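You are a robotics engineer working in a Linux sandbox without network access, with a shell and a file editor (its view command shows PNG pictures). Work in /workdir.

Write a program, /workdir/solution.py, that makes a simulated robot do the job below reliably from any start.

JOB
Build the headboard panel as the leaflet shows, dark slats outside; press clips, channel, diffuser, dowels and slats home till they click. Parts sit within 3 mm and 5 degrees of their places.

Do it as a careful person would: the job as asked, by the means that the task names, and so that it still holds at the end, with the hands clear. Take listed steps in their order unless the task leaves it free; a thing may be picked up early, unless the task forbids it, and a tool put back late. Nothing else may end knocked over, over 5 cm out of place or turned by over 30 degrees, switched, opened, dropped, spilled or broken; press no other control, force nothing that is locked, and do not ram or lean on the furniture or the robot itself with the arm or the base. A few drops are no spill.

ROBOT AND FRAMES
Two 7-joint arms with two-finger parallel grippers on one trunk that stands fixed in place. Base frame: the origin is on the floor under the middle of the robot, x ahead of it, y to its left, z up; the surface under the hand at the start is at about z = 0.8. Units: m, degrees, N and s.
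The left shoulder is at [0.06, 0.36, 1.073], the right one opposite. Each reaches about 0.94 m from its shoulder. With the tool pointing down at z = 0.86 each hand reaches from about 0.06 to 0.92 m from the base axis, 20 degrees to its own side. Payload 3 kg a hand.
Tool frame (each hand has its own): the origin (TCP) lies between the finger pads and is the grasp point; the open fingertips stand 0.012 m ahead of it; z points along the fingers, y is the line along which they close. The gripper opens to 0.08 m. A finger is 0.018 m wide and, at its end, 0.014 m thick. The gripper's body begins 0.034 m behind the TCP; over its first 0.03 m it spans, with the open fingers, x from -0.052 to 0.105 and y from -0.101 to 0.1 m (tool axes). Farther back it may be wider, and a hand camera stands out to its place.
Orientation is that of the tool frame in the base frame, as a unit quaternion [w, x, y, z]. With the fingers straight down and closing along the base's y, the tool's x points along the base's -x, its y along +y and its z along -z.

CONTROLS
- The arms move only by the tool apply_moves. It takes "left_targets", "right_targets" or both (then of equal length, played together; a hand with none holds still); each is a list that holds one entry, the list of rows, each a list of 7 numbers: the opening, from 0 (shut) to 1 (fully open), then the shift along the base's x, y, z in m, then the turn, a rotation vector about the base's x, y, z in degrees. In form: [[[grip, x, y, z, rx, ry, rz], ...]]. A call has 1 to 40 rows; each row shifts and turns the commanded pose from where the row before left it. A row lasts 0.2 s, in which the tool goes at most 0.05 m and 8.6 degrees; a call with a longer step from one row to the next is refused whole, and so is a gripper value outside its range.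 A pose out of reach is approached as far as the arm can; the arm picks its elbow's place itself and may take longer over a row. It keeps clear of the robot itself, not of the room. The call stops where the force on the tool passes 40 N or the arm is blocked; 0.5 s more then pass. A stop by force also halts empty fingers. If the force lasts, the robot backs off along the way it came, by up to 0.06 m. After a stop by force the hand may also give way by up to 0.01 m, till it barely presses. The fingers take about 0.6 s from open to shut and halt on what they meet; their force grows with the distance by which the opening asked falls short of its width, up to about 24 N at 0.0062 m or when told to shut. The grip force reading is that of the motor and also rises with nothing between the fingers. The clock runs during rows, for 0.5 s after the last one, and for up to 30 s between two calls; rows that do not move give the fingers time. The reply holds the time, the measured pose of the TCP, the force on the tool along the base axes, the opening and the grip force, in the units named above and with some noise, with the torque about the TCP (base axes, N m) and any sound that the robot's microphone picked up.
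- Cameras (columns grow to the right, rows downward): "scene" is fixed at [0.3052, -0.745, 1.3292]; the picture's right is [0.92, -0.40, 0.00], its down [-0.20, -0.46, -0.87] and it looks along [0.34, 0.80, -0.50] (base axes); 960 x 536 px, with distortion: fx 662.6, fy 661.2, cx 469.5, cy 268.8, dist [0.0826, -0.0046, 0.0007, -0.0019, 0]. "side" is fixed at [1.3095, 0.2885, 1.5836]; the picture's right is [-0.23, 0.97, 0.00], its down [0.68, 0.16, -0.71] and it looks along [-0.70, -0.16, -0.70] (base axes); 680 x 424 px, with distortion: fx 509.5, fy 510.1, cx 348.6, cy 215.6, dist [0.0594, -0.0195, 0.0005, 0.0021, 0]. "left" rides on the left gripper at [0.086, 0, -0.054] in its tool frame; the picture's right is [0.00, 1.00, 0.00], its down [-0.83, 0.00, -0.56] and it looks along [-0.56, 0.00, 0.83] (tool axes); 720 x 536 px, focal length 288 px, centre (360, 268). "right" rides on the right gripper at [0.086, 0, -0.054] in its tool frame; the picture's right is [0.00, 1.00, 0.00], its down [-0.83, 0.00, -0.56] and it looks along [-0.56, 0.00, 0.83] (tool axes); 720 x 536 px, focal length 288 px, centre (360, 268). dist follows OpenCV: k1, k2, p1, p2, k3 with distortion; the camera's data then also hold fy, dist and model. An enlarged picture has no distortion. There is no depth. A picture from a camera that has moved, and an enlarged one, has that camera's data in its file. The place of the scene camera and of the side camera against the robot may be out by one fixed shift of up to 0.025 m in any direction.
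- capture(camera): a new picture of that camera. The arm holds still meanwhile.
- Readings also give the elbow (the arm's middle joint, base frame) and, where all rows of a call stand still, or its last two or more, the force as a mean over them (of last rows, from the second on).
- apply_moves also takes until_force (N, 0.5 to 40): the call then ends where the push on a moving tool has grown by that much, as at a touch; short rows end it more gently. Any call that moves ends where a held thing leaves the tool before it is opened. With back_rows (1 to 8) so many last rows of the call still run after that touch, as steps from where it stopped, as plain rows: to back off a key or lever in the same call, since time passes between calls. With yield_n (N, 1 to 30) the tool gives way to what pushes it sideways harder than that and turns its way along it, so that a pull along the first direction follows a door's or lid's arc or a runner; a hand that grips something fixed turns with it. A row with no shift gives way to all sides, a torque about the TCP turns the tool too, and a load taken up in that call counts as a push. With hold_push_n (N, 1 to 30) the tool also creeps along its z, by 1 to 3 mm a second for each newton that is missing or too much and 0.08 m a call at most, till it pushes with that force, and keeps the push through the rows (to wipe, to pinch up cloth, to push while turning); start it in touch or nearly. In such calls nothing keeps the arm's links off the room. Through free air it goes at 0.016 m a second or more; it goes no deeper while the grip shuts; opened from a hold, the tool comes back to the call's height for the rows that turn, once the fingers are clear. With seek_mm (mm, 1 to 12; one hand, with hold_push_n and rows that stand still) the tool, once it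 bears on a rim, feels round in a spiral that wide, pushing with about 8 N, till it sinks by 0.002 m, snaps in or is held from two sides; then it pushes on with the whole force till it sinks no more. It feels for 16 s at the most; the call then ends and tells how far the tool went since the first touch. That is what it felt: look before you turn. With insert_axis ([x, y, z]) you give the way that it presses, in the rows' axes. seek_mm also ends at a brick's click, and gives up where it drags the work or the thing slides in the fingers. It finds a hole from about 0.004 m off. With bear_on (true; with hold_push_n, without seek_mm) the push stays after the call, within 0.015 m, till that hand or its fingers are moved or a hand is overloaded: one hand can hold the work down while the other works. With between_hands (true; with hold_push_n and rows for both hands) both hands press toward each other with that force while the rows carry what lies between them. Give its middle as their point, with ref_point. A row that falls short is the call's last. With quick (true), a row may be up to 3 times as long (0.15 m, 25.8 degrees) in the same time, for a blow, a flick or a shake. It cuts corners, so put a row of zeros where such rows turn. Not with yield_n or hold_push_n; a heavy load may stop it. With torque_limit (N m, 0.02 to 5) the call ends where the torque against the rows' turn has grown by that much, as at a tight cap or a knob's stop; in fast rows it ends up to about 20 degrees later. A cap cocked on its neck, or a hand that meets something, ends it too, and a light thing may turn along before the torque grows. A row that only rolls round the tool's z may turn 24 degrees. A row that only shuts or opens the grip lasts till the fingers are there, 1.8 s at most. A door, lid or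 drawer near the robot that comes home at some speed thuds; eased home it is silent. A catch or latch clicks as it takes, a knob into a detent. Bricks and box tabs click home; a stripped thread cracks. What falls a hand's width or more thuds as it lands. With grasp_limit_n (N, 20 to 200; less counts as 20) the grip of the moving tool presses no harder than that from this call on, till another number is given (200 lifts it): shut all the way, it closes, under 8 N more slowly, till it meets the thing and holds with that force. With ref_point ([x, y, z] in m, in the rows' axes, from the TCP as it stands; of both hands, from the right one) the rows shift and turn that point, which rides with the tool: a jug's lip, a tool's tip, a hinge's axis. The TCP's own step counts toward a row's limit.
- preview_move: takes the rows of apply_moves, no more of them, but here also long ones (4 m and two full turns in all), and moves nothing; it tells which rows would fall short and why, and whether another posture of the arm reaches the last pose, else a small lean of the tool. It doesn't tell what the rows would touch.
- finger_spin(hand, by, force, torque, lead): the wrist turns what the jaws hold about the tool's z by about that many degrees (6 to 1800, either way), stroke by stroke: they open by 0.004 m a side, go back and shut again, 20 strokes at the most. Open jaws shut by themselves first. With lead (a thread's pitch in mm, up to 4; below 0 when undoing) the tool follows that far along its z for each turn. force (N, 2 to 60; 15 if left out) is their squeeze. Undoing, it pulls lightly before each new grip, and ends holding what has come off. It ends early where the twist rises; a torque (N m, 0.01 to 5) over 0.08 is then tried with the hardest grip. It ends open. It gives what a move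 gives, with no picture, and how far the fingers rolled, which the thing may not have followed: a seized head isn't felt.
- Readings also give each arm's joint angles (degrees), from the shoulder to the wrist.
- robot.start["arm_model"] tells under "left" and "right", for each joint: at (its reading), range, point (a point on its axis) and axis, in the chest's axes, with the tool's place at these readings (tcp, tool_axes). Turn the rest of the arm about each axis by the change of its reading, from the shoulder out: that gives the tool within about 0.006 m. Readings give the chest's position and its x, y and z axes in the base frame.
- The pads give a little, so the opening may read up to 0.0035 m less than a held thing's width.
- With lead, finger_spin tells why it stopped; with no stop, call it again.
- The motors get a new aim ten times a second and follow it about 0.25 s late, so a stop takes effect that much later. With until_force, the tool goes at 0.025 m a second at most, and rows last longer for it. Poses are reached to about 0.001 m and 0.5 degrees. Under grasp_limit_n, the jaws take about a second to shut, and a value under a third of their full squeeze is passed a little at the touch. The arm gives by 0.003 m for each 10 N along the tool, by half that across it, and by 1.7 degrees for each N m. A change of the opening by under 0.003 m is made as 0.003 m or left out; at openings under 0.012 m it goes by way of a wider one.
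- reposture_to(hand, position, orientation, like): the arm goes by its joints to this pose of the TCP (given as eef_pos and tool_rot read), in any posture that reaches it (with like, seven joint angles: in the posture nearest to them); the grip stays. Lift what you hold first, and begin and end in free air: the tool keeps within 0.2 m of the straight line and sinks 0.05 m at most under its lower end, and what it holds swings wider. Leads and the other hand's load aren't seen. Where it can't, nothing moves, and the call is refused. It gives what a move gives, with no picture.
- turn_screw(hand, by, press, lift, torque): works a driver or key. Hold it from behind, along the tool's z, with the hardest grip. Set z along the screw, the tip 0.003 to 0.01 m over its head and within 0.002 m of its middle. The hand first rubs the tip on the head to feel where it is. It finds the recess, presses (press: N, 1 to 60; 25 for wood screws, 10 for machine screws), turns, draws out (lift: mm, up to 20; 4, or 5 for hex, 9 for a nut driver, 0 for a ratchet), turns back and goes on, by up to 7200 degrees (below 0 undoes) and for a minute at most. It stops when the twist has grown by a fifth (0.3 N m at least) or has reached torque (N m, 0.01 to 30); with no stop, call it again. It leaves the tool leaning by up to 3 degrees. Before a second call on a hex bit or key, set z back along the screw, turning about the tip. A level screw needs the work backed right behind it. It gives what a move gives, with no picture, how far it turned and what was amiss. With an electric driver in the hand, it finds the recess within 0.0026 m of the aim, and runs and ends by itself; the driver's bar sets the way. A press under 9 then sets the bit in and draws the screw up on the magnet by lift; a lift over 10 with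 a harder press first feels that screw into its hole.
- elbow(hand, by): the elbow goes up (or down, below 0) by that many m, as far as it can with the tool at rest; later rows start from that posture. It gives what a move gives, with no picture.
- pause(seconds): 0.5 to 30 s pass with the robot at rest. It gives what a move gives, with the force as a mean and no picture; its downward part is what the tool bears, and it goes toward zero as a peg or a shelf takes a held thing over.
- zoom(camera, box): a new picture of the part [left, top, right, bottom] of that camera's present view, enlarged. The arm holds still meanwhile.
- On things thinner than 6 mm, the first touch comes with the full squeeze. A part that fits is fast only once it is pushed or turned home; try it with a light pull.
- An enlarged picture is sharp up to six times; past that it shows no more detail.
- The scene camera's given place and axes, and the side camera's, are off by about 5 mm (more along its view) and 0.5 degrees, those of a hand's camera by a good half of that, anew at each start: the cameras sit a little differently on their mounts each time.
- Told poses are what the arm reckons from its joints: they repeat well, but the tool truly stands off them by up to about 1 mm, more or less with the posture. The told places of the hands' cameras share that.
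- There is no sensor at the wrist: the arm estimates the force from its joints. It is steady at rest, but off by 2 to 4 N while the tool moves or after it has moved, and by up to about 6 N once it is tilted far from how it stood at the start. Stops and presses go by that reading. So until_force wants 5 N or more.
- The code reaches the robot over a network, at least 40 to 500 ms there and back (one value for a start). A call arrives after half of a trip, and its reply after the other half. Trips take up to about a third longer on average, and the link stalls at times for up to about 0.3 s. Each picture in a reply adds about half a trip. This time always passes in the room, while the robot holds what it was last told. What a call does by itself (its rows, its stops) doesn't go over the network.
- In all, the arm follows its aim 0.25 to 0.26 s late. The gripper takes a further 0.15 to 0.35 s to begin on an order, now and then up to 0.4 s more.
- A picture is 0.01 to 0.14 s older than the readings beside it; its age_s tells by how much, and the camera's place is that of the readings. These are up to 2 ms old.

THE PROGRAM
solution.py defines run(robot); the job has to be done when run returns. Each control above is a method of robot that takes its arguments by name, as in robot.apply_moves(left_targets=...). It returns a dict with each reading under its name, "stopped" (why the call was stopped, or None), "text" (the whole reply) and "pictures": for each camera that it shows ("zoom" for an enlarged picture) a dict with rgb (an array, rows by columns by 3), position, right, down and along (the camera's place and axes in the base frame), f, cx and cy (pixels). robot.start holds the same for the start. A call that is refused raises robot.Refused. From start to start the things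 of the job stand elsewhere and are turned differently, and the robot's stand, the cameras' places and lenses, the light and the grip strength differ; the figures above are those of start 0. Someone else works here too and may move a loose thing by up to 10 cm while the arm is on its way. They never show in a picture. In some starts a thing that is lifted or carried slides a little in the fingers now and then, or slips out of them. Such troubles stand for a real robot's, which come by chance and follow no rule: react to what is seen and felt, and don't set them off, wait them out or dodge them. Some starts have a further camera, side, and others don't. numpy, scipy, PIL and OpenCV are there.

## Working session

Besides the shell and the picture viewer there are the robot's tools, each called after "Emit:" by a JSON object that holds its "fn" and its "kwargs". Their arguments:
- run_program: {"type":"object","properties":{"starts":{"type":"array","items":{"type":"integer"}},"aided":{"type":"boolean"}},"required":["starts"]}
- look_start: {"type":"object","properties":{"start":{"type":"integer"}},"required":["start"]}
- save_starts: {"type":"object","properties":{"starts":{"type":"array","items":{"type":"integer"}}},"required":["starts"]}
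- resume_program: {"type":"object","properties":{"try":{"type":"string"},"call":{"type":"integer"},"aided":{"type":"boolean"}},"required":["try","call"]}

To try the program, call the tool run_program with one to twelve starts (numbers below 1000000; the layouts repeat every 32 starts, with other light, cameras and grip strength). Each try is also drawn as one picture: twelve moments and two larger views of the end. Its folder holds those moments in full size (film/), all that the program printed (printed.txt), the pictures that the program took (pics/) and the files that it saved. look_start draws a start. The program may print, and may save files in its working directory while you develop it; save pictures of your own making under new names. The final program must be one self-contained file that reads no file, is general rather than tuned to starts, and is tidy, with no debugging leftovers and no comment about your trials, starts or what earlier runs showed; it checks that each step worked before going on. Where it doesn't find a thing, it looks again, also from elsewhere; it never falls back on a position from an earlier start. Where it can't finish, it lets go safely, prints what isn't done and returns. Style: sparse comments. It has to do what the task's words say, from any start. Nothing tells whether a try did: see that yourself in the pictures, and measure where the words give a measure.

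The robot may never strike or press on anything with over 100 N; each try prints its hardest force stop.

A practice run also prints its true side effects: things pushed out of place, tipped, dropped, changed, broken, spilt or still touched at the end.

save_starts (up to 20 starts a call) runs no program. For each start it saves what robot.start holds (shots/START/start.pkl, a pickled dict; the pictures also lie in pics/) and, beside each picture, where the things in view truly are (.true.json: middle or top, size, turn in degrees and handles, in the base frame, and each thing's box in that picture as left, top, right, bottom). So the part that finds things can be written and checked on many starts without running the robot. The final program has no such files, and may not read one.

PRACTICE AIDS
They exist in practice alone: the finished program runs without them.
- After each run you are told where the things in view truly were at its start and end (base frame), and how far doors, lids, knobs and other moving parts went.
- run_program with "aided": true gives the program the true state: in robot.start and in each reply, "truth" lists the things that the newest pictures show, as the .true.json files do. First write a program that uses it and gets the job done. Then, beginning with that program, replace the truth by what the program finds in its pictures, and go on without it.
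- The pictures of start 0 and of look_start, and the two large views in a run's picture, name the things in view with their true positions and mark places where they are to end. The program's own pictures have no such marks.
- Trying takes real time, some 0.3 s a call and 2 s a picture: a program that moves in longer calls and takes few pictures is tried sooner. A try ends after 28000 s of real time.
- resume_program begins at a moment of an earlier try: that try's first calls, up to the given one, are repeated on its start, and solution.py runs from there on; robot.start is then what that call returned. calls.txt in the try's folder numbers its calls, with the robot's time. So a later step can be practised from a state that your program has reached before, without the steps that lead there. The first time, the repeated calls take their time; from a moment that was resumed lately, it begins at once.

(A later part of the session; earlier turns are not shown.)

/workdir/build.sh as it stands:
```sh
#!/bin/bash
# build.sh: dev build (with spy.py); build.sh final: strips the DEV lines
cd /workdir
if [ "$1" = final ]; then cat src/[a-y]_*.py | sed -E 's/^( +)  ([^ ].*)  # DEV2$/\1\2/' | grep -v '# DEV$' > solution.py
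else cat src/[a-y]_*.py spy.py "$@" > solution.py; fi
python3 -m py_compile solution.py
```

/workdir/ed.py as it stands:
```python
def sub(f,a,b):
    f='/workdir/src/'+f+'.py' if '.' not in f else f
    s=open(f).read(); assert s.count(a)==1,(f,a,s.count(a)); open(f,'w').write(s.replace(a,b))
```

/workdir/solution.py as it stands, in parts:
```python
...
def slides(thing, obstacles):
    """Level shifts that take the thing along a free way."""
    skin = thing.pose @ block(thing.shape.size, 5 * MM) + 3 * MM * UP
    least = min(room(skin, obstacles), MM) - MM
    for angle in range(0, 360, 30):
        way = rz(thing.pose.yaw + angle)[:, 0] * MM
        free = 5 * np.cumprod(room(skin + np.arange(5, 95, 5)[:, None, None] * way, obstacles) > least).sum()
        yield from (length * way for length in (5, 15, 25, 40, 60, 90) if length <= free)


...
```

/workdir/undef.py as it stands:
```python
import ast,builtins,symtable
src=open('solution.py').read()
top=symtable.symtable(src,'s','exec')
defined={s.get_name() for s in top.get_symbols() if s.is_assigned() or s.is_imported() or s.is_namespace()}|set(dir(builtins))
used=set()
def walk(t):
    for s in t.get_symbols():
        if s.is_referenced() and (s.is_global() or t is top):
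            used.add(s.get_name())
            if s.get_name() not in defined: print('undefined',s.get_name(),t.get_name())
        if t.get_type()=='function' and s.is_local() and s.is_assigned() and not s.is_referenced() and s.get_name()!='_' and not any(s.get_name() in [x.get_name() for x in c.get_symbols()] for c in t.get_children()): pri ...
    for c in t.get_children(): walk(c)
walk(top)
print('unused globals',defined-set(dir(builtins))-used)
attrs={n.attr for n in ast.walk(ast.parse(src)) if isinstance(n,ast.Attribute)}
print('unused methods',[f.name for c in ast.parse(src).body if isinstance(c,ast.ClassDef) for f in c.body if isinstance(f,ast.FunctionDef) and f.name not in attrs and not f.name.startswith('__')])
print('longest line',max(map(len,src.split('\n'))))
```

```bash
cd /workdir && cat src/h_job.py
```

```text
class Attempt:
    """One part on its way into one home."""

    def __init__(self, hand, home):
        self.hand, self.home, self.snaps, self.seated = hand, home, Hand.snaps, False

    @property
    def felt(self):
        return self.seated or Hand.snaps > self.snaps


class Job:
    def __init__(self, robot):
        self.robot = robot
        self.hands = [Hand(robot, "right"), Hand(robot, "left")]
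        self.loose, self.placed, self.letdowns, self.mirages, self.slid, self.misfits = [], [], [], [], [], []
        self.wanted = {RACK: 1, **{shape: len(homes) for shape, homes in STEPS}}
        self.board, self.tried, self.upset, self.stale = Pose([0.6, 0, 0.827]), None, None, False

    def partner(self, hand):
        return self.hands[hand is self.hands[0]]

    def built(self, board):
        return [Thing(t.shape, board @ t.pose) for t in FIXTURES + self.placed]

    def obstacles(self, board):
        return self.built(board) + [Thing(t.shape, board @ t.pose) for t in KEEP_OUT] + self.loose

    def around(self, thing):
        """All else on the bench, as the hand that last saw the thing reckons it."""
        return [t for t in self.obstacles((thing.observer or self).board) if t is not thing]

    def level(self, hand, pose):
        """The tool's height at which the fingers and their load pass over all that is on the bench."""
        hanging = -(hand.load.pose @ hand.load.shape.corners @ pose.R[2]).min() if hand.load else 0.0
        return max([self.board.p[2] + CLEARANCE] + [t.top + 0.01 for t in self.loose]) + max(hanging, TIP + 3 * MM)

    def over(self, hand, pose):
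        """The tool's pose drawn back along the fingers to a level where it can move about."""
        return pose.moved(pose.R[:, 2] * max(self.level(hand, pose) - pose.p[2], 0) / pose.R[2, 2])

    def park(self, hand):
        rest = downward([0.45, self.board.p[1] + hand.side * 0.48, 1.06])
        if hand.pose.R[2, 2] > -0.75:
            hand.repose(downward(hand.aim.p + [0, hand.side * 0.08, 0.02]))
        if not hand.is_at(rest, 5):
            hand.go(self.over(hand, hand.aim), rest)
        if max(abs(hand.joints[2]), abs(hand.joints[4])) > 30:
            hand.repose(rest)

    def prepare(self):
        for hand in self.hands:
            self.park(hand)
        for hand in self.hands:
            for attempt in range(3):
                try:
                    calibrate(hand)
                    break
                except Trouble:
                    if attempt == 2:
                        raise
            self.board = hand.board
            self.park(hand)
        self.survey()

    def survey(self, wide=False):
        """Looks over the whole bench with both hands and lists what lies loose."""
        stations = ((-.085, .02), (.06, .02), (.06, .22), (-.085, .22), (-.085, .42), (.06, .42))
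        if wide:
            stations = ((-.12, .1), (.0, .1), (.12, .1), (.12, .32), (.0, .32), (-.12, .32), (-.12, .54), (.0, .54), (.12, .54))
        views = []
        for hand in self.hands:
            self.park(self.partner(hand))
            hand.set_opening(0 if hand.holds else 0.08)
            own = []
            for x, y in stations:
                hand.go(self.over(hand, hand.aim), hand.within_reach(downward(hand.board @ vec(x, hand.side * y, 0.2))))
                own.append(hand.look())
                if len(own) == 1 and self.placed:
                    self.track_board(hand, own[0], close=False)
            hand.neutral = mat_tone(own, hand.board)
            for view in own:
                view.neutral = hand.neutral
            views += own
            self.park(hand)
        self.loose = find_loose(views, self.board, self.built(self.board), self.wanted, self.loose, self.mirages, self.upset)
        self.stale = False
        log("survey", [(t.shape.name, *np.round(self.board.inv() @ t.pose.p / MM).astype(int).tolist(), round(float(t.worth), 2)) for t in self.loose])  # DEV

    def reachable_homes(self, hand, thing, held, homes):
        """Homes that the part can go to straight from this grip, by way of the other hand for a lying dowel."""
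        if thing.shape.rod and abs(held.R[2, 0]) < 0.7:
            hand, held = self.partner(hand), DOWEL_ALONG
        return [home for home, _ in ways_home(hand, thing.shape, held, homes, self.built(hand.board))]

    def options(self, hand, thing, homes, scoop=False):
        """The best grips on a thing: one for fitting it at once, one for moving it."""
        best = {}
        for grip in sorted(free_grips(hand, thing, self.around(thing), scoop), key=lambda g: -g.liking):
            stretch = hand.stretch(grip.tool)
            score = grip.liking - 60 * max(stretch - 0.68, 0.23 - stretch, 0) - abs(wrap(hand.yaw_for(grip.tool))) / 200
            score -= 3 * sum(h is hand and np.linalg.norm(t.p - grip.tool.p) < 0.015 and t.R[:, 0] @ grip.tool.R[:, 0] > 0.9
                             for h, t in self.letdowns)
            score -= 3 * max(-hand.side * (grip.tool.p[1] - self.board.p[1]) / 0.3, 0) ** 2
            if score > best.get(False, (-99,))[0]:
                best[False] = (score, grip)
            if grip.ready and score > best.get(True, (-99,))[0]:
                if self.reachable_homes(hand, thing, squared(thing.shape, grip.tool.inv() @ thing.pose), homes):
                    best[True] = (score, grip)
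        return [(score + (5 + 5 * thing.moved) * direct, hand, thing, grip, direct) for direct, (score, grip) in best.items()]

    def choose(self, things, homes, hands=None):
        """The best of all ways to go on, or None."""
        for scoop in (False, True):
            plans = [plan for thing in things for hand in hands or self.hands for plan in self.options(hand, thing, homes, scoop)]
            if plans:
                break
        scarce = [hand for hand in self.hands if things and things[0].shape.rod and len(homes) > len(
            {id(home) for home, _ in ways_home(hand, DOWEL, DOWEL_ALONG, homes, [])})]
        on_board = [t for t in things if FIXTURES[0].covers(self.board.inv() @ t.pose.p)]
        bonus = lambda hand, thing, direct: (4 * (direct and hand in scarce and hand.side < 0) + 10 * (thing.worth > 0.7)
                                             + 8 * (thing in on_board))
        return max(plans, key=lambda plan: plan[0] + bonus(plan[1], plan[2], plan[4]), default=None)

    def inspect(self, hand, thing, tool):
        """Takes two close pictures and fits the thing and its neighbours to them."""
        shape = thing.shape
        self.letdowns.append((hand, tool))
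        upright = self.over(hand, downward(tool.p, hand.yaw_for(tool)))
        aside = upright.R[:, 1] * np.sign(upright.R[:, 1] @ (hand.shoulder - upright.p))
        first = upright.moved(0.045 * aside - 0.03 * upright.R[:, 0] + UP * (0.09 if shape.long else 0.035))
        self.park(self.partner(hand))
        if hand.width < 0.05:
            hand.set_opening(0.07)
        views = []
        for station in (first, upright):
            hand.go(self.over(hand, hand.aim), hand.within_reach(station))
            views.append(hand.look(thing.pose @ shape.corners, 0.03 if thing.moved else 0.022))
        others = near([t for t in self.built(hand.board) + self.loose if t is not thing], thing.pose, shape.size[0] / 2 + 0.03)
        before = thing.pose
        thing.pose, thing.worth = refine_close(shape, thing.pose, views, others)
        thing.observer = hand
        if thing.moved and shape.long and shape is not BAR and before.R[2, 2] < 0.7 and before.R[:, 2] @ thing.pose.R[:, 2] < -0.7:
            thing.pose = thing.pose @ OVERTURN
        log("inspect", hand.name, shape.name, show(self.board.inv() @ thing.pose), "moved %.1f worth %.2f" % (np.linalg.norm(before.p - thing.pose.p) / MM, thing.worth))  # DEV
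        in_view = in_sight(views[1], thing.pose @ block(0.6 * shape.size, 5 * MM), others).mean() > 0.5
        edges = [support(shape, thing.pose, [view], 0.6 * MM, others=others)[0] for view in views]
        log("   edges", np.round(edges, 2).tolist(), in_view)  # DEV
        gone = in_view and edges[1] < 0.65 * max(edges[0], thing.worth)
        faint = thing.worth < (0.6 if shape.long else 0.53) and min(edges) < 0.75
        if gone or faint or is_jig(shape, thing.pose, others) and thing.worth < 0.75:
            self.mirages.append(Thing(shape, before))
            raise Trouble("the %s is not where it was" % shape.name)
        self.letdowns.pop()
        for other in self.loose:
            if other is not thing and other.distance(tool.p) < 0.035:
                slack = (1.5, 1.5, 1.5, 0.01, 4, 4) if other.shape.rod else (1, 1.5, 1.5, 3, 0.5, 0.5)
                other.pose = fit_pose(other.shape, other.pose, views, (2, 1), slack, [thing])[0]

    def ways_to_slide(self, thing):
        """Slides of the thing or of a neighbour, each with what it is worth."""
        obstacles = self.around(thing)
        before, outline = freedom(thing, obstacles), thing.pose @ block(thing.shape.size, 5 * MM)
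        for mover in [thing] + [t for t in obstacles if t in self.loose and t.shape is not RACK and t.distance(outline).min() < 0.018]:
            rest = [t for t in obstacles + [thing] if t is not mover]
            for shift in slides(mover, rest + [Thing(BRINK.shape, self.board @ BRINK.pose)] * (not mover.shape.rod)):
                moved, way = Thing(mover.shape, mover.pose.moved(shift)), unit(shift)
                if stands(mover) or mover.shape.rod and may_roll_off(*self.board.inv() @ [mover.pose.p, moved.pose.p]):
                    continue
                after = freedom(moved, rest) if mover is thing else freedom(thing, [t for t in rest if t is not thing] + [moved])
                fall = floor_under(mover.pose, rest) - floor_under(moved.pose, rest)
                rolling = mover.shape.rod * (1 - abs(way @ mover.pose.R[:, 0]))
                repeats = sum(np.linalg.norm(p - mover.pose.p) < 0.012 and w @ way > 0.8 for p, w in self.slid)
                yield after - before - 4 * abs(shift @ way - 0.03) - 25 * fall - 0.5 * rolling - repeats, mover, shift

    def choose_slide(self, things):
        """The best slide that a hand can make: its worth, the hand, what it moves, the tool's first pose and the shift."""
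        best, holds = (-2.5, None, None, None, None), {}
        for worth, mover, shift in sorted((way for t in things for way in self.ways_to_slide(t)), key=lambda way: -way[0]):
            if worth < best[0]:
                break
            obstacles = self.around(mover)
            clear = lambda tool, path: (leeway(tool @ fingers(0).reshape(-1, 3) + path[:, None], obstacles).min() > 1.2 * MM
                                        and room(tool @ GRIPPER_BODY + path[:, None], obstacles).min() > 4 * MM)
            if mover not in holds:
                holds[mover] = [(off, tool) for off, tool in touches(mover) if clear(tool, np.zeros((1, 3)))]
            for (off, tool), hand in product(holds[mover], self.hands):
                score = worth - off - abs(wrap(tool.yaw - 180)) / 900 - max(hand.stretch(tool) - 0.55, 0)
                if score > best[0] and hand.reaches(tool, 0.71) and hand.reaches(tool.moved(shift), 0.71):
                    if clear(tool, np.linspace(0, 1, 12)[:, None] * shift):
                        best = (score, hand, mover, tool, shift)
        return best

    def slide(self, hand, thing, tool, shift):
        """Drags a thing along with the shut fingertips on its top."""
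        log("slide", hand.name, thing.shape.name, show(self.board.inv() @ thing.pose), "by", shift @ self.board.R / MM, "at", thing.pose.inv() @ tool.p / MM)  # DEV
        self.slid.append((thing.pose.p, unit(shift)))
        self.letdowns = [(h, t) for h, t in self.letdowns if thing.distance(t.p) > 0.04]
        self.park(self.partner(hand))
        hand.grip, self.stale = 0.0, True
        hand.go(self.over(hand, hand.aim), self.over(hand, tool))
        hover, pressed = tool.moved(UP * 2 * MM), tool.moved(-UP * 2.5 * MM)
        if hand.creep(hover):
            hand.settle(hover, 0.6)
            hand.play(hand.rows_to(hand.aim, pressed, 1.5 * MM) + hand.still(2))
            if hand.pose.p[2] < pressed.p[2] + 0.7 * MM:
                self.mirages.append(thing)
            else:
                hand.feel(hand.aim.moved(shift), 4 * MM, 14)
            log("   slid", (hand.pose.p - tool.p) / MM, hand.force)  # DEV
        hand.go(self.over(hand, hand.aim), step=0.015)

    def pick(self, hand, thing, grip):
        """Grips and lifts the thing; returns its pose in the hand."""
        tool, shape = grip.tool, thing.shape
        self.letdowns.append((hand, tool))
        hand.grip = grip.opening / 0.08
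        hand.go(self.over(hand, tool))
        if grip.margin < 3 * MM:
            entry = tool.moved(-tool.R[:, 2] * (0.02 if shape.long else 0.014))
            if hand.creep(entry):
                hand.settle(entry, 0.35)
        if not hand.creep(tool):
            raise Trouble("something is in the way of the fingers at the " + shape.name)
        hand.settle(tool, 0.7)
        hand.set_opening(0)
        log("picked", hand.name, shape.name, "width %.1f of %.1f" % (hand.width / MM, (grip.width or 0) / MM), "off", (hand.pose.p - tool.p) / MM)  # DEV
        if not hand.holds or grip.width and not -4 * MM < hand.width - grip.width < 2.5 * MM:
            hand.set_opening(grip.opening)
            raise Trouble("the grip on the %s is not right" % shape.name)
        held = squared(shape, hand.pose.inv() @ thing.pose)
        if shape.rod and abs(held.R[1, 0]) > 0.8 and hand.width < 22 * MM:
            held = Pose(held.p)
        self.loose.remove(thing)
        self.stale |= not grip.width and any(t.shape is shape and t.distance(thing.pose.p) < 0.012 for t in self.loose)
        hand.load = Thing(shape, held)
        if not hand.creep(hand.aim.moved((-tool.R[:, 2] if stands(thing) else UP) * 0.016), 9):
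            hand.set_opening(grip.opening)
            raise Trouble("the %s does not come along" % shape.name)
        self.carry(hand, Pose(self.over(hand, hand.aim).p * UP + hand.aim.p * [1, 1, 0], hand.aim.R), step=0.025)
        self.letdowns.pop()

    def carry(self, hand, *goals, step=0.04):
        hand.go(*goals, step=step)
        if not hand.holds:
            raise Trouble("the %s has slipped out" % hand.load.shape.name)

    def check_load(self, hand, view=None):
        """Measures how the part sits in the fingers."""
        load = hand.load
        view = view or hand.look(hand.pose @ load.pose @ load.shape.corners, 0.012)
        before = load.pose  # DEV
        load.pose, load.worth = refine_held(load.shape, load.pose, view)
        log("held", hand.name, load.shape.name, before.p / MM, "->", load.pose.p / MM, "turn", rotvec(load.pose.R @ before.R.T), "worth %.2f" % load.worth)  # DEV
        if load.worth < (0.58 if load.shape.long else 0.5):
            raise Trouble("the %s is not seen well in the hand" % load.shape.name)
< truncated lines 257-419 >
..., partner = Pose(board.p, rz(board.yaw)), self.partner(hand)
                if far:
                    partner.board = self.board = board @ hand.board.inv() @ partner.board
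                if far or close:
                    hand.board = board
                return True
        return False

    def beside(self, hand, tool, height, side=1):
        """A pose near this one from which the camera sees past the fingers and their load."""
        aside = side * tool.R[:, 1] * np.sign(tool.R[:, 1] @ (self.board.p - tool.p + 0.05 * (hand.shoulder - tool.p)))
        return hand.within_reach(tool.moved(0.04 * aside + UP * (self.level(hand, tool) + height - tool.p[2])))

    def install(self, hand, homes):
        """Puts the load into one of the homes; tells whether it did, else the part has to be gripped anew."""
        load, fitting = hand.load, FITTINGS[hand.load.shape]
        home = None
        for attempt in range(4):
            ways = self.ways(hand, [home] if home else homes)
            if not ways:
                return False
            home, part = ways[0]
            self.carry(hand, self.over(hand, hand.aim), self.beside(hand, hand.board @ part @ load.pose.inv(), 0, (-1) ** attempt))
            view = hand.look()
            self.check_load(hand, view if load.shape.long else None)
            before = hand.board
            if not self.track_board(hand, view) or np.linalg.norm(hand.board.p - before.p) > 5 * MM or not self.ways(hand, [home]):
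                continue
            goal = hand.board @ part @ load.pose.inv()
            if load.shape is BAR:
                goal.p[2] = hand.board.p[2] + RIM + TIP
            self.tried = Attempt(hand, home)
            if self.insert(hand, goal, fitting):
                return True
            height = (hand.pose.p[2] - goal.p[2]) / MM
            hand.ease()
            freed = hand.feel(hand.aim.moved(UP * max(fitting.free + 6 - height, 6) * MM), force=9)
            if height > fitting.free + 3:
                raise Trouble("something is in the way of the " + load.shape.name)
            if not freed:
                self.let_go(hand, 0.006)
                return True
        return False

    def ways(self, hand, homes):
        load = hand.load
        ways = ways_home(hand, load.shape, load.pose, homes, self.built(hand.board))
        shared = [home for home, _ in ways_home(self.partner(hand), load.shape, load.pose, homes, [])]
        return sorted(ways, key=lambda way: way[0] in shared) if load.shape.rod else ways

    def insert(self, hand, goal, fitting):
        """Lowers the load into place, presses it home and lets go; tells whether it went in."""
        shape = hand.load.shape
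        height = lambda: (hand.pose.p[2] - goal.p[2]) / MM
        inward = unit((hand.shoulder - goal.p) * [1, 1, 0]) * MM
        hover = goal.moved(UP * (fitting.free + 3) * MM + 0.2 * inward)
        self.carry(hand, Pose(hover.p * [1, 1, 0] + UP * hand.aim.p[2], hover.R))
        if hand.creep(hover):
            hand.settle(hover)
        rel = lambda tag: log("  ", tag, (hand.pose.p - goal.p) / MM, "F", hand.force, "w %.1f" % (hand.width / MM), "snaps", hand.snaps, (hand.stopped or "")[:60])  # DEV
        rel("hover")  # DEV
        hand.feel(hand.aim.moved(-UP * (height() + (-0.5 if shape is BAR else 1.5)) * MM), 2 * MM, 6)
        rel("touch")  # DEV
        if hand.holds and fitting.entered < height() < fitting.free + 3:
            tip = hand.pose.R @ hand.load.pose.p
            hand.push(7, TWIST if shape.rod else CIRCLE, ref_point=tip.tolist())
            rel("dither")  # DEV
        if hand.holds and fitting.entered < height() < fitting.free + 3:
            hand.push(10, seek_mm=3)
            rel("seek")  # DEV
        if not hand.holds:
            raise Trouble("the %s has slipped out" % shape.name)
        if height() > fitting.entered:
            return False
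        last, drift = 0, 0.11 if shape.rod else 0.06
        for force in {BAR: (), RAIL: (8,), DOWEL: (13, 18)}.get(shape, (14, 20, 26)):
            if self.tried.felt or height() < -2:
                break
            hand.push(force, np.r_[np.tile([*(inward * drift * (force - last) / 3), 0, 0, 0], (3, 1)), np.zeros((4, 6))])
            last = force
            rel("push %d" % force)  # DEV
        self.tried.seated = not fitting.clicks and height() < 1.8
        self.let_go(hand, 0.012 if shape is BAR else 0.006)
        return True

    def offset(self, hand, shape, home, side):
        """Looks at a part in its home; returns how far it is off (mm, in the board's axes), or None."""
        place = hand.board @ home.p
        yaw = hand.yaw if abs(wrap(hand.yaw - home.yaw, 180)) < 20 or not shape.long else home.yaw
        hand.grip = max(hand.grip, 0.6)
        hand.go(self.over(hand, hand.aim), self.beside(hand, downward(place, yaw), 0.02, side))
        view = hand.look()
        self.placed.append(Thing(shape, home))
        self.track_board(hand, view)
        self.placed.pop()
        pose, worth = refine_placed(shape, hand.board @ home, view, self.built(hand.board))
        found = hand.board.inv() @ pose
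        gaps = np.array([found @ end - home @ end for end in (vec(shape.size[0] / 2, 0, 0) * s for s in (-1, 1))]) / MM
        log("placed", shape.name, "gaps", gaps.ravel(), "worth %.2f" % worth, "felt", self.tried.felt)  # DEV
        return abs(gaps).max(0) if worth > (0.6 if shape.long else 0.5) else None

    def press(self, hand, shape, home, step):
        """Presses on the part's middle with shut fingertips, ever harder till it clicks; returns how high (mm) it stays."""
        point = home.p * [1, 1, 0] + vec(0, 0.05 * hand.side * (shape is RAIL), Thing(shape, home).top + TIP)
        tool = hand.board @ downward(point, -90 * hand.side if shape is RAIL else 0)
        hand.grip = 0.0
        hand.go(self.over(hand, hand.aim), self.over(hand, tool))
        hand.feel(tool.moved(-UP * 2 * MM), force=6)
        row, clicks = [0, *(step * (0.15 * hand.inward - UP)), 0, 0, 0], FITTINGS[shape].clicks
        lowest = hand.pose.p[2]
        for _ in range(int(9 * MM / step) + 1 if clicks else 1):
            free = hand.play([row] * 3 + hand.still(1))
            lowest = min(lowest, hand.pose.p[2])
            log("   top", (hand.pose.p - tool.p) / MM, hand.force, hand.snaps, (hand.stopped or "")[:70])  # DEV
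            if not free or self.tried.felt:
                break
        hand.go(self.over(hand, tool), step=0.015)
        return (lowest - tool.p[2]) / MM

    def secure(self, shape, homes):
        """Makes sure that the part just tried is home, pressing it again if need be, and ticks that home off."""
        tried, hand, home, clicks = self.tried, self.tried.hand, self.tried.home, FITTINGS[shape].clicks
        if hand.stretch(downward(hand.board @ home.p)) > 0.706:
            hand = self.partner(hand)
        self.park(self.partner(hand))
        proud = 0.0
        for step in (1.5 * MM, 3 * MM, 5 * MM, None):
            gaps = self.offset(hand, shape, home, 1)
            if gaps is None or gaps[:2].max() > 2.8:
                gaps = self.offset(hand, shape, home, -1)
            if gaps is None and tried.felt:
                break
            astray = gaps is None or gaps[:2].max() > 2.8
            down = not astray and gaps[2] <= 2.2 and (tried.felt or proud <= 2.2)
            if down and (tried.felt or not clicks):
                break
            if down and step is None and not shape.long:
                print("One %s is in its place and was pressed hard, but no click was heard." % shape.name)
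            elif astray or step is None or shape is BAR:
                self.tried = None
                self.misfits += [home] * (shape.long and clicks and not tried.felt) * (1 if astray else 2)
                raise Trouble("the %s does not %s" % (shape.name, "click" if down else "sit in its place"))
            else:
                proud = self.press(hand, shape, home, step)
        self.placed.append(Thing(shape, home))
        self.wanted[shape] -= 1
        self.tried = None
        homes.remove(home)

    def advance(self, shape, homes):
        """Fits one part, or at least brings one to a better place."""
        things = [t for t in self.loose if t.shape is shape]
        for thing, home in product(things, homes):
            pose = self.board.inv() @ thing.pose
            if self.misfits.count(home) > 1 and np.linalg.norm((pose.p - home.p)[:2]) < 0.012 and pose.R[2, 2] > 0.85:
                # Top and bottom look alike, but the part clicks only the right way up.
                thing.pose, thing.moved, self.misfits = thing.pose @ OVERTURN, True, []
            elif is_over(pose, home, shape):
                self.tried = Attempt(min(self.hands, key=lambda h: h.stretch(downward(thing.pose.p))), home)
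                self.loose.remove(thing)
                return
        plan = self.choose(things, homes)
        if plan is None or sum(plan[2].distance(tool.p) < 0.02 for _, tool in self.letdowns) > 1:
            worth, hand, thing, tool, shift = self.choose_slide([plan[2]] if plan else things)
            if hand and (plan is None or worth > -0.6):
                return self.slide(hand, thing, tool, shift) if thing.observer is hand else self.inspect(hand, thing, tool)
        if plan is None:
            raise Trouble("no %s is found that can be gripped" % shape.name)
        promise, hand, thing, grip, _ = plan
        self.inspect(hand, thing, grip.tool)
        plan = self.choose([thing], homes, [hand])
        if plan is None or plan[0] < promise - 4:
            return
        _, _, _, grip, direct = plan
        log("plan", hand.name, shape.name, "direct" if direct else "move", "score %.1f margin %.1f opening %.1f" % (plan[0], grip.margin / MM, grip.opening / MM), show(self.board.inv() @ grip.tool @ Pose([0, 0, 0], DOWN)))  # DEV
        self.pick(hand, thing, grip)
        if direct and shape.rod and not stands(thing):
            direct = self.hand_over(hand)
            hand = self.partner(hand) if direct else hand
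        while shape.long and grip.width and hand.load.pose.R[2, 2] > -0.7 and hand.load.pose.p[0] < -38 * MM:
            hand = self.roll_over(hand)
        if not (direct and self.install(hand, homes)):
            self.set_down(hand, homes)

    def rescue(self):
        """Moves dowels off the mat's front edge, where work on the mat could set them rolling off the table."""
        for _ in range(6):
            plan = self.choose([t for t in self.loose if is_perched(t.shape, self.board.inv() @ t.pose.p)], [])
            if plan is None:
                return
            _, hand, thing, grip, _ = plan
            try:
                self.inspect(hand, thing, grip.tool)
                plan = self.choose([thing], [], [hand])
                if plan and is_perched(thing.shape, hand.board.inv() @ thing.pose.p):
                    log("rescue", hand.name, "score %.1f margin %.1f opening %.1f" % (plan[0], plan[3].margin / MM, plan[3].opening / MM), show(self.board.inv() @ plan[3].tool @ Pose([0, 0, 0], DOWN)))  # DEV
                    self.pick(hand, thing, plan[3])
                    self.set_down(hand, dict(STEPS)[DOWEL])
            except Exception as trouble:
                log("TROUBLE", trouble, "" if isinstance(trouble, Trouble) else traceback.format_exc())  # DEV
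                print("Setback: %s." % trouble)
                self.recover([])
                self.survey()

    def recover(self, homes):
        """Empties both hands and draws them back."""
        for hand in sorted(self.hands, key=lambda h: h.holds):
            for _ in range(3):
                try:
                    hand.wait()
                    hand.aim = hand.pose
                    if hand.pose.R[2, 2] > -0.75:
                        hand.go(hand.aim.moved(-hand.aim.R[:, 2] * 0.05), step=0.02)
                        hand.repose(downward(hand.aim.p + [0, hand.side * 0.05, 0]))
                    if hand.holds and hand.load:
                        self.set_down(hand, homes)
                    hand.load = None
                    hand.go(self.over(hand, hand.aim), step=0.015)
                    self.park(hand)
                    break
                except Exception:
                    log("recover:", traceback.format_exc(0))  # DEV
                    continue

    def complete(self, shape, homes):
        """Fills the homes; after a setback it looks everything over again."""
        effort, setbacks, self.letdowns = 0, 0, []
        while homes:
            count = len(homes)
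            try:
                if self.tried:
                    self.secure(shape, homes)
                elif self.stale:
                    self.survey(wide=setbacks > 1 and (setbacks % 2 or not any(t.shape is shape for t in self.loose)))
                else:
                    self.advance(shape, homes)
            except Exception as trouble:
                log("TROUBLE", trouble, "" if isinstance(trouble, Trouble) else traceback.format_exc())  # DEV
                give_up()  # DEV
                print("Setback: %s." % trouble)
                self.stale, self.upset, setbacks = True, shape, setbacks + 1
                if setbacks > 8:
                    raise
                self.recover(homes)
            effort, setbacks = (effort + 1, setbacks) if len(homes) == count else (0, 0)
            if effort > 40:
                raise Trouble("the %s cannot be brought home" % shape.name)


def can_pass(held):
    return -17 * MM < held.p[0] < -8.5 * MM and 3 * MM < held.p[2] < 12 * MM and abs(held.R[2, 0]) < 0.12


def is_over(pose, home, shape):
    """Whether the part has entered this home."""
    gap = (pose.p - home.p) / MM
    return (np.linalg.norm(gap[:2]) < 2.5 and gap[2] < FITTINGS[shape].entered and abs(pose.R[:, 0] @ home.R[:, 0]) > 0.995
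            and (shape.rod or pose.R[2, 2] > 0.9))


OVERTURN = Pose([0, 0, 0], rx(180))
FINGERTIPS = Shape("fingertips", (18, 38, 23))
TWIST = np.outer((8, 8, -8, -8, -8, -8, 8, 8, 0), (0, 0, 0, 0, 0, 1))
CIRCLE = np.pad(np.diff(np.r_[[[0, 0, 0]], circle(8)[0], [[1, 0, 0], [0, 0, 0]]], axis=0) * 0.9 * MM, ((0, 0), (0, 3)))


def run(robot):
    robot = Spy(robot)  # DEV
    job = Job(robot)
    try:
        if not restore(job):  # DEV
          job.prepare()  # DEV2
          job.rescue()  # DEV2
        for shape, homes in STEPS:
            homes = [h for h in homes if not any(np.allclose(t.pose.p, h.p) for t in job.placed)]  # DEV
            if homes:  # DEV
              job.complete(shape, list(homes))  # DEV2
        for hand in job.hands:
            job.park(hand)
        print("The panel is assembled.")
    except Exception as trouble:
        job.recover([])
        missing = ", ".join("%d x %s" % (job.wanted[shape], shape.name) for shape, _ in STEPS if job.wanted[shape])
        print("Stopped, because %s. Not fitted: %s." % (trouble, missing))
```

```bash
cd /workdir && python3 - <<'E'
from ed import sub
sub('g_plan', "        yield from (length * way for length in (5, 15, 25, 40, 60, 90) if length <= free)", "        yield from (length * way for length in (5, 15, 25, 40, 60, 90)[thing.shape.rod:] if length <= free)")
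E
grep -n "self.rod\b\|rod=" src/*.py | head; ./build.sh final; python3 undef.py | grep -v 'unused local'; grep -c DEV solution.py; grep -n "log(" solution.py | head
```

```text
src/b_fit.py:24:    def __init__(self, name, size, boxes=None, bevel=0.3, holes=(), rod=False, tone=(0, 0, 0), spread=(.3, .13, .04)):
src/b_fit.py:25:        self.name, self.size, self.rod = name, MM * vec(*size), rod
src/b_fit.py:45:        if self.rod:
src/b_fit.py:222:DOWEL = Shape("dowel", (30, 10, 10), bevel=1.25, rod=True, tone=(.25, .76, .07), spread=(.4, .13, .04))
undefined self top
unused globals {'_', 'run'}
unused methods []
longest line 144
0
128:        gaps = np.log(rgb + 4) - np.float32(self.neutral + shape.tone) @ np.linalg.inv(TONES)
709:    found = np.log(rgb + 4) @ TONES
```

```bash
cd /workdir && sed -n 255,422p src/h_job.py
```

```text
        if load.worth < (0.58 if load.shape.long else 0.5):
            raise Trouble("the %s is not seen well in the hand" % load.shape.name)

    def useful_holds(self, thing, homes):
        """Hands and tool poses, in the thing's frame, from which it can be fitted."""
        tools = [thing.pose.inv() @ grip.tool for grip in all_grips(thing) if grip.ready and grip.liking > -3.9]
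        return [(hand, tool) for hand, tool in product(self.hands, tools)
                if self.reachable_homes(hand, thing, squared(thing.shape, tool.inv()), homes)]

    def spots(self, hand):
        """Tool and part poses for setting the load down on something flat, near and roomy ones first."""
        shape, held = hand.load.shape, hand.load.pose
        tilt = np.clip(levelling_tilt(shape, held), -20, 33)
        obstacles, spots = self.obstacles(hand.board), []
        for yaw in (0, 90, -90, 180):
            R = hand.board.R @ downward(UP, yaw, tilt).R
            extent = abs(hand.board.R.T @ R @ held.R) @ shape.size / 2
            lift = max(MM - extent[2] - ((fingers(hand.width) - held.p) @ R[2]).min(), 0)
            places = lattice(steps(0.12, 0.015), steps(0.42, 0.015))
            edge = abs(places) + extent[:2]
            on_board = (edge < vec(0.118, 0.126) - (0.015 if not shape.long else -0.002)).all(1)
            on_board &= shape is next(s for s, _ in STEPS if self.wanted[s])
            on_mat = (edge < (0.135, 0.41)).all(1) & (abs(places[:, 1]) - extent[1] > 0.15)
            if shape.rod and extent[1] > 8 * MM:
                on_mat &= places[:, 0] > MAT_FRONT + 0.06
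            off_holes = np.linalg.norm(places[:, None] - RINGS[:, :2], axis=-1).min(1) > 0.02
            middles = hand.board @ np.c_[places, extent[2] + MAT * on_mat][on_mat | on_board & off_holes]
            cores = middles[:, None] + np.outer(np.linspace(-0.5, 0.5, 13), R @ held.R[:, 0]) * shape.size[0]
            clear = np.min([np.where(t.top > middles[:, 2] - extent[2] + MM, t.distance(cores).min(1), 1) for t in obstacles], 0)
            for middle, gap in zip(middles, clear - shape.size[1] / 2):
                part = Pose(middle, R @ held.R)
                tool = part.moved(UP * lift) @ held.inv()
                if gap > 2 * MM and hand.reaches(tool):
                    spots.append((np.linalg.norm(tool.p - hand.pose.p) + abs(yaw) / 3000 + 10 * max(0.028 - gap, 0), tool, part))
        return [spot[1:] for spot in sorted(spots, key=lambda spot: spot[0])]

    def resting_place(self, hand, homes):
        """A tool pose that sets the load down where it can be gripped for fitting, and the thing as it will lie."""
        shape, obstacles = hand.load.shape, self.obstacles(hand.board)
        hull = block(shape.size, 5 * MM)
        found, holds = [], None
        for tool, part in self.spots(hand):
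            lying = Thing(shape, part if shape is not CLIP else Pose(part.p, rz(tool.yaw)))
            lying.observer = hand
            holds = self.useful_holds(lying, homes) if holds is None else holds
            takers = {h for h, grip in holds if h.reaches(lying.pose @ grip, 0.695)}
            points = np.r_[part @ hull + 3 * MM * UP, (tool @ fingers(hand.width + 0.012)).reshape(-1, 3) + 1.5 * MM * UP]
            if (takers or not found) and min(leeway(points, obstacles), room(tool @ GRIPPER_BODY, obstacles)) > 3 * MM:
                scores = [plan[0] for h in takers for plan in self.options(h, lying, homes) if plan[4]]
                found.append((max(scores, default=-99) - len(found) / 10, tool, lying))
                if not holds or found[-1][0] > 9.5 or len(found) > 15:
                    break
        if found:
            return max(found, key=lambda spot: spot[0])[1:]
        tool = Pose([*self.board.p[:2] + (0, hand.side * 0.07), self.board.p[2] + TIP], hand.aim.R)
        return tool, Thing(shape, tool @ hand.load.pose)

    def set_down(self, hand, homes):
        tool, thing = self.resting_place(hand, homes)
        log("set down", hand.name, thing.shape.name, show(self.board.inv() @ thing.pose), "tilt %.0f" % tilt_of(tool))  # DEV
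        self.carry(hand, self.over(hand, hand.aim), tool.moved(UP * (self.over(hand, tool).p[2] - tool.p[2])))
        if hand.creep(tool.moved(UP * 6 * MM)):
            hand.feel(tool.moved(-UP * 1.5 * MM), 1.5 * MM, 5)
        self.let_go(hand, 0.012)
        self.loose.append(thing)
        self.tried, thing.moved = None, True

    def let_go(self, hand, extra):
        """Opens the fingers and draws them back; where they drag something along, they open farther."""
        hand.load, clear = None, self.over(hand, hand.aim)
        for _ in range(3):
            hand.set_opening(hand.width + extra)
            hand.ease()
            if hand.feel(clear, 5 * MM, 6):
                break
            log("   drag", hand.force, hand.stopped)  # DEV
        hand.go(clear, step=0.02)

    def hand_over(self, giver):
        """Passes a dowel that lies across one hand's fingers on, so that it points along the other's."""
        taker, side = self.partner(giver), giver.side
        meeting = vec(self.board.p[0], self.board.p[1] / 2, self.board.p[2] + 0.085)
        offer = downward(meeting, -90 * side, -45)
        offer = offer.moved(-offer.R @ giver.load.pose.p)
        approach = offer.moved(vec(0, side * 0.03, 0.04))
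        self.carry(giver, downward(approach.p))
        giver.repose(approach, leaning=True)
        self.carry(giver, offer)
        self.check_load(giver)
        if not can_pass(giver.load.pose):
            giver.repose(downward(approach.p))
            return False
        dowel = taker.board @ giver.board.inv() @ giver.pose @ giver.load.pose
        R = downward(meeting, 90 * side, -45).R
        back = Pose(dowel.p - R[:, 2] * 0.095, R)
        taker.grip = 0.3
        taker.go(downward(back.p - [0, side * 0.05, 0]))
        taker.repose(back, leaning=True)
        taker.go(Pose(dowel.p - R[:, 2] * 0.038, R), step=0.02)
        view = taker.look(dowel @ DOWEL.corners, 0.015)
        seen, quality = fit_pose(DOWEL, dowel, [view], (2, 1, 0.5), (1, 1, 1, 0.01, 1, 1), [Thing(FINGERTIPS, giver.pose @ Pose(UP * MM))])
        log("offer", (seen.p - dowel.p) @ R / MM, "q %.2f" % quality)  # DEV
        if quality < 0.5:
            raise Trouble("the dowel is not seen in the other hand")
        goal = Pose(seen.p - R[:, 2] * (TIP + max(3 * MM, 13.5 * MM + giver.load.pose.p[0])), R)
        if not taker.creep(goal):
            raise Trouble("the hands are in each other's way")
        taker.settle(goal, 0.4)
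        taker.set_opening(0)
        if not taker.holds:
            raise Trouble("the dowel was not taken over")
        taker.load, giver.load = Thing(DOWEL, squared(DOWEL, taker.pose.inv() @ seen)), None
        giver.set_opening(0.024)
        giver.go(giver.aim.moved(-giver.aim.R[:, 2] * 0.06), step=0.03)
        self.park(giver)
        self.carry(taker, taker.aim.moved(UP * 0.03))
        taker.repose(downward(taker.aim.p))
        return True

    def roll_over(self, giver):
        """Passes a long part to the other hand, which takes it by its other faces and so turns it a quarter round."""
        taker, load, side = self.partner(giver), giver.load, giver.side
        meeting = vec(min(self.board.p[0], 0.56), self.board.p[1] / 2, self.board.p[2] + 0.115)
        offer, wait = (downward(meeting + [0, s * y, 0], -90 * s) for s, y in ((side, HANDS_APART / 2), (-side, 0.2)))
        self.carry(giver, self.over(giver, giver.aim), offer)
        self.check_load(giver)
        lean = max((45, -45), key=lambda angle: (ry(angle) @ offer.R @ load.pose.R)[2, 2])
        self.carry(giver, Pose(offer.p, ry(lean) @ offer.R))
        part = taker.board @ giver.board.inv() @ giver.pose @ load.pose
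        R = np.round((ry(-lean) @ wait.R).T @ part.R)
        _, width, height = abs(R) @ load.shape.size
        held = Pose([-HANDS_APART - load.pose.p[0], 0, TIP + height / 2 - min(height - 2.5 * MM, 15 * MM)], R)
        goal = part @ held.inv()
        back = goal.moved(-goal.R[:, 2] * 0.05)
        taker.grip = (width + 0.016) / 0.08
        taker.go(Pose(wait.p + UP * 0.04, wait.R), back.moved([0, -side * 0.06, 0]), back)
        if not taker.creep(goal):
            raise Trouble("the hands are in each other's way")
        taker.set_opening(0)
        log("roll", giver.name, lean, "width %.1f of %.1f" % (taker.width / MM, width / MM), "off", (taker.pose.p - goal.p) @ goal.R / MM, "F", taker.force)  # DEV
        if not -4 * MM < taker.width - width < 2.5 * MM:
            taker.set_opening(0.08)
            raise Trouble("the %s was not taken over" % load.shape.name)
        taker.load, giver.load = Thing(load.shape, held), None
        giver.set_opening(giver.width + 0.016)
        back = giver.aim.moved(-giver.aim.R[:, 2] * 0.05)
        giver.go(back, back.moved([0, side * 0.08, 0]), Pose(offer.p + [0, side * 0.14, 0.04], offer.R), step=0.03)
        self.park(giver)
        self.carry(taker, Pose(taker.aim.p, wait.R))
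        return taker

    def track_board(self, hand, view, close=True):
        """Follows the board, which has play in its jig and may slide with the mat; tells whether it was seen."""
        load = [Thing(hand.load.shape, view.tool @ hand.load.pose)] if hand.load else []
        guess = hand.board
        for far in (False, True):
            if far:
                turns = [Pose(guess.p, rz(angle) @ guess.R) for angle in steps(9, 1.5)]
                guess = scan(RING_EDGES, turns, MM * lattice(steps(90, 2), steps(90, 2), (0,)), [view], 1.3 * MM, load)[0]
            others = self.built(guess)[len(FIXTURES):] + load
            board = scan(RING_EDGES, [guess], MM * lattice(steps(3, 0.75), steps(3, 0.75), (0,)), [view], 0.4 * MM, others)[0]
            board, quality = fit_pose(RING_EDGES, board, [view], (0.9, 0.6), (2, 2, 0.7, 0.1, 0.1, 0.5 + far), others)
            log("board", hand.name, "FAR" * far, (board.p - hand.board.p) / MM, "yaw %.2f q %.2f" % (board.yaw, quality))  # DEV
            if quality > 0.44 + 0.06 * far:
                board, partner = Pose(board.p, rz(board.yaw)), self.partner(hand)
                if far:
                    partner.board = self.board = board @ hand.board.inv() @ partner.board
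                if far or close:
```

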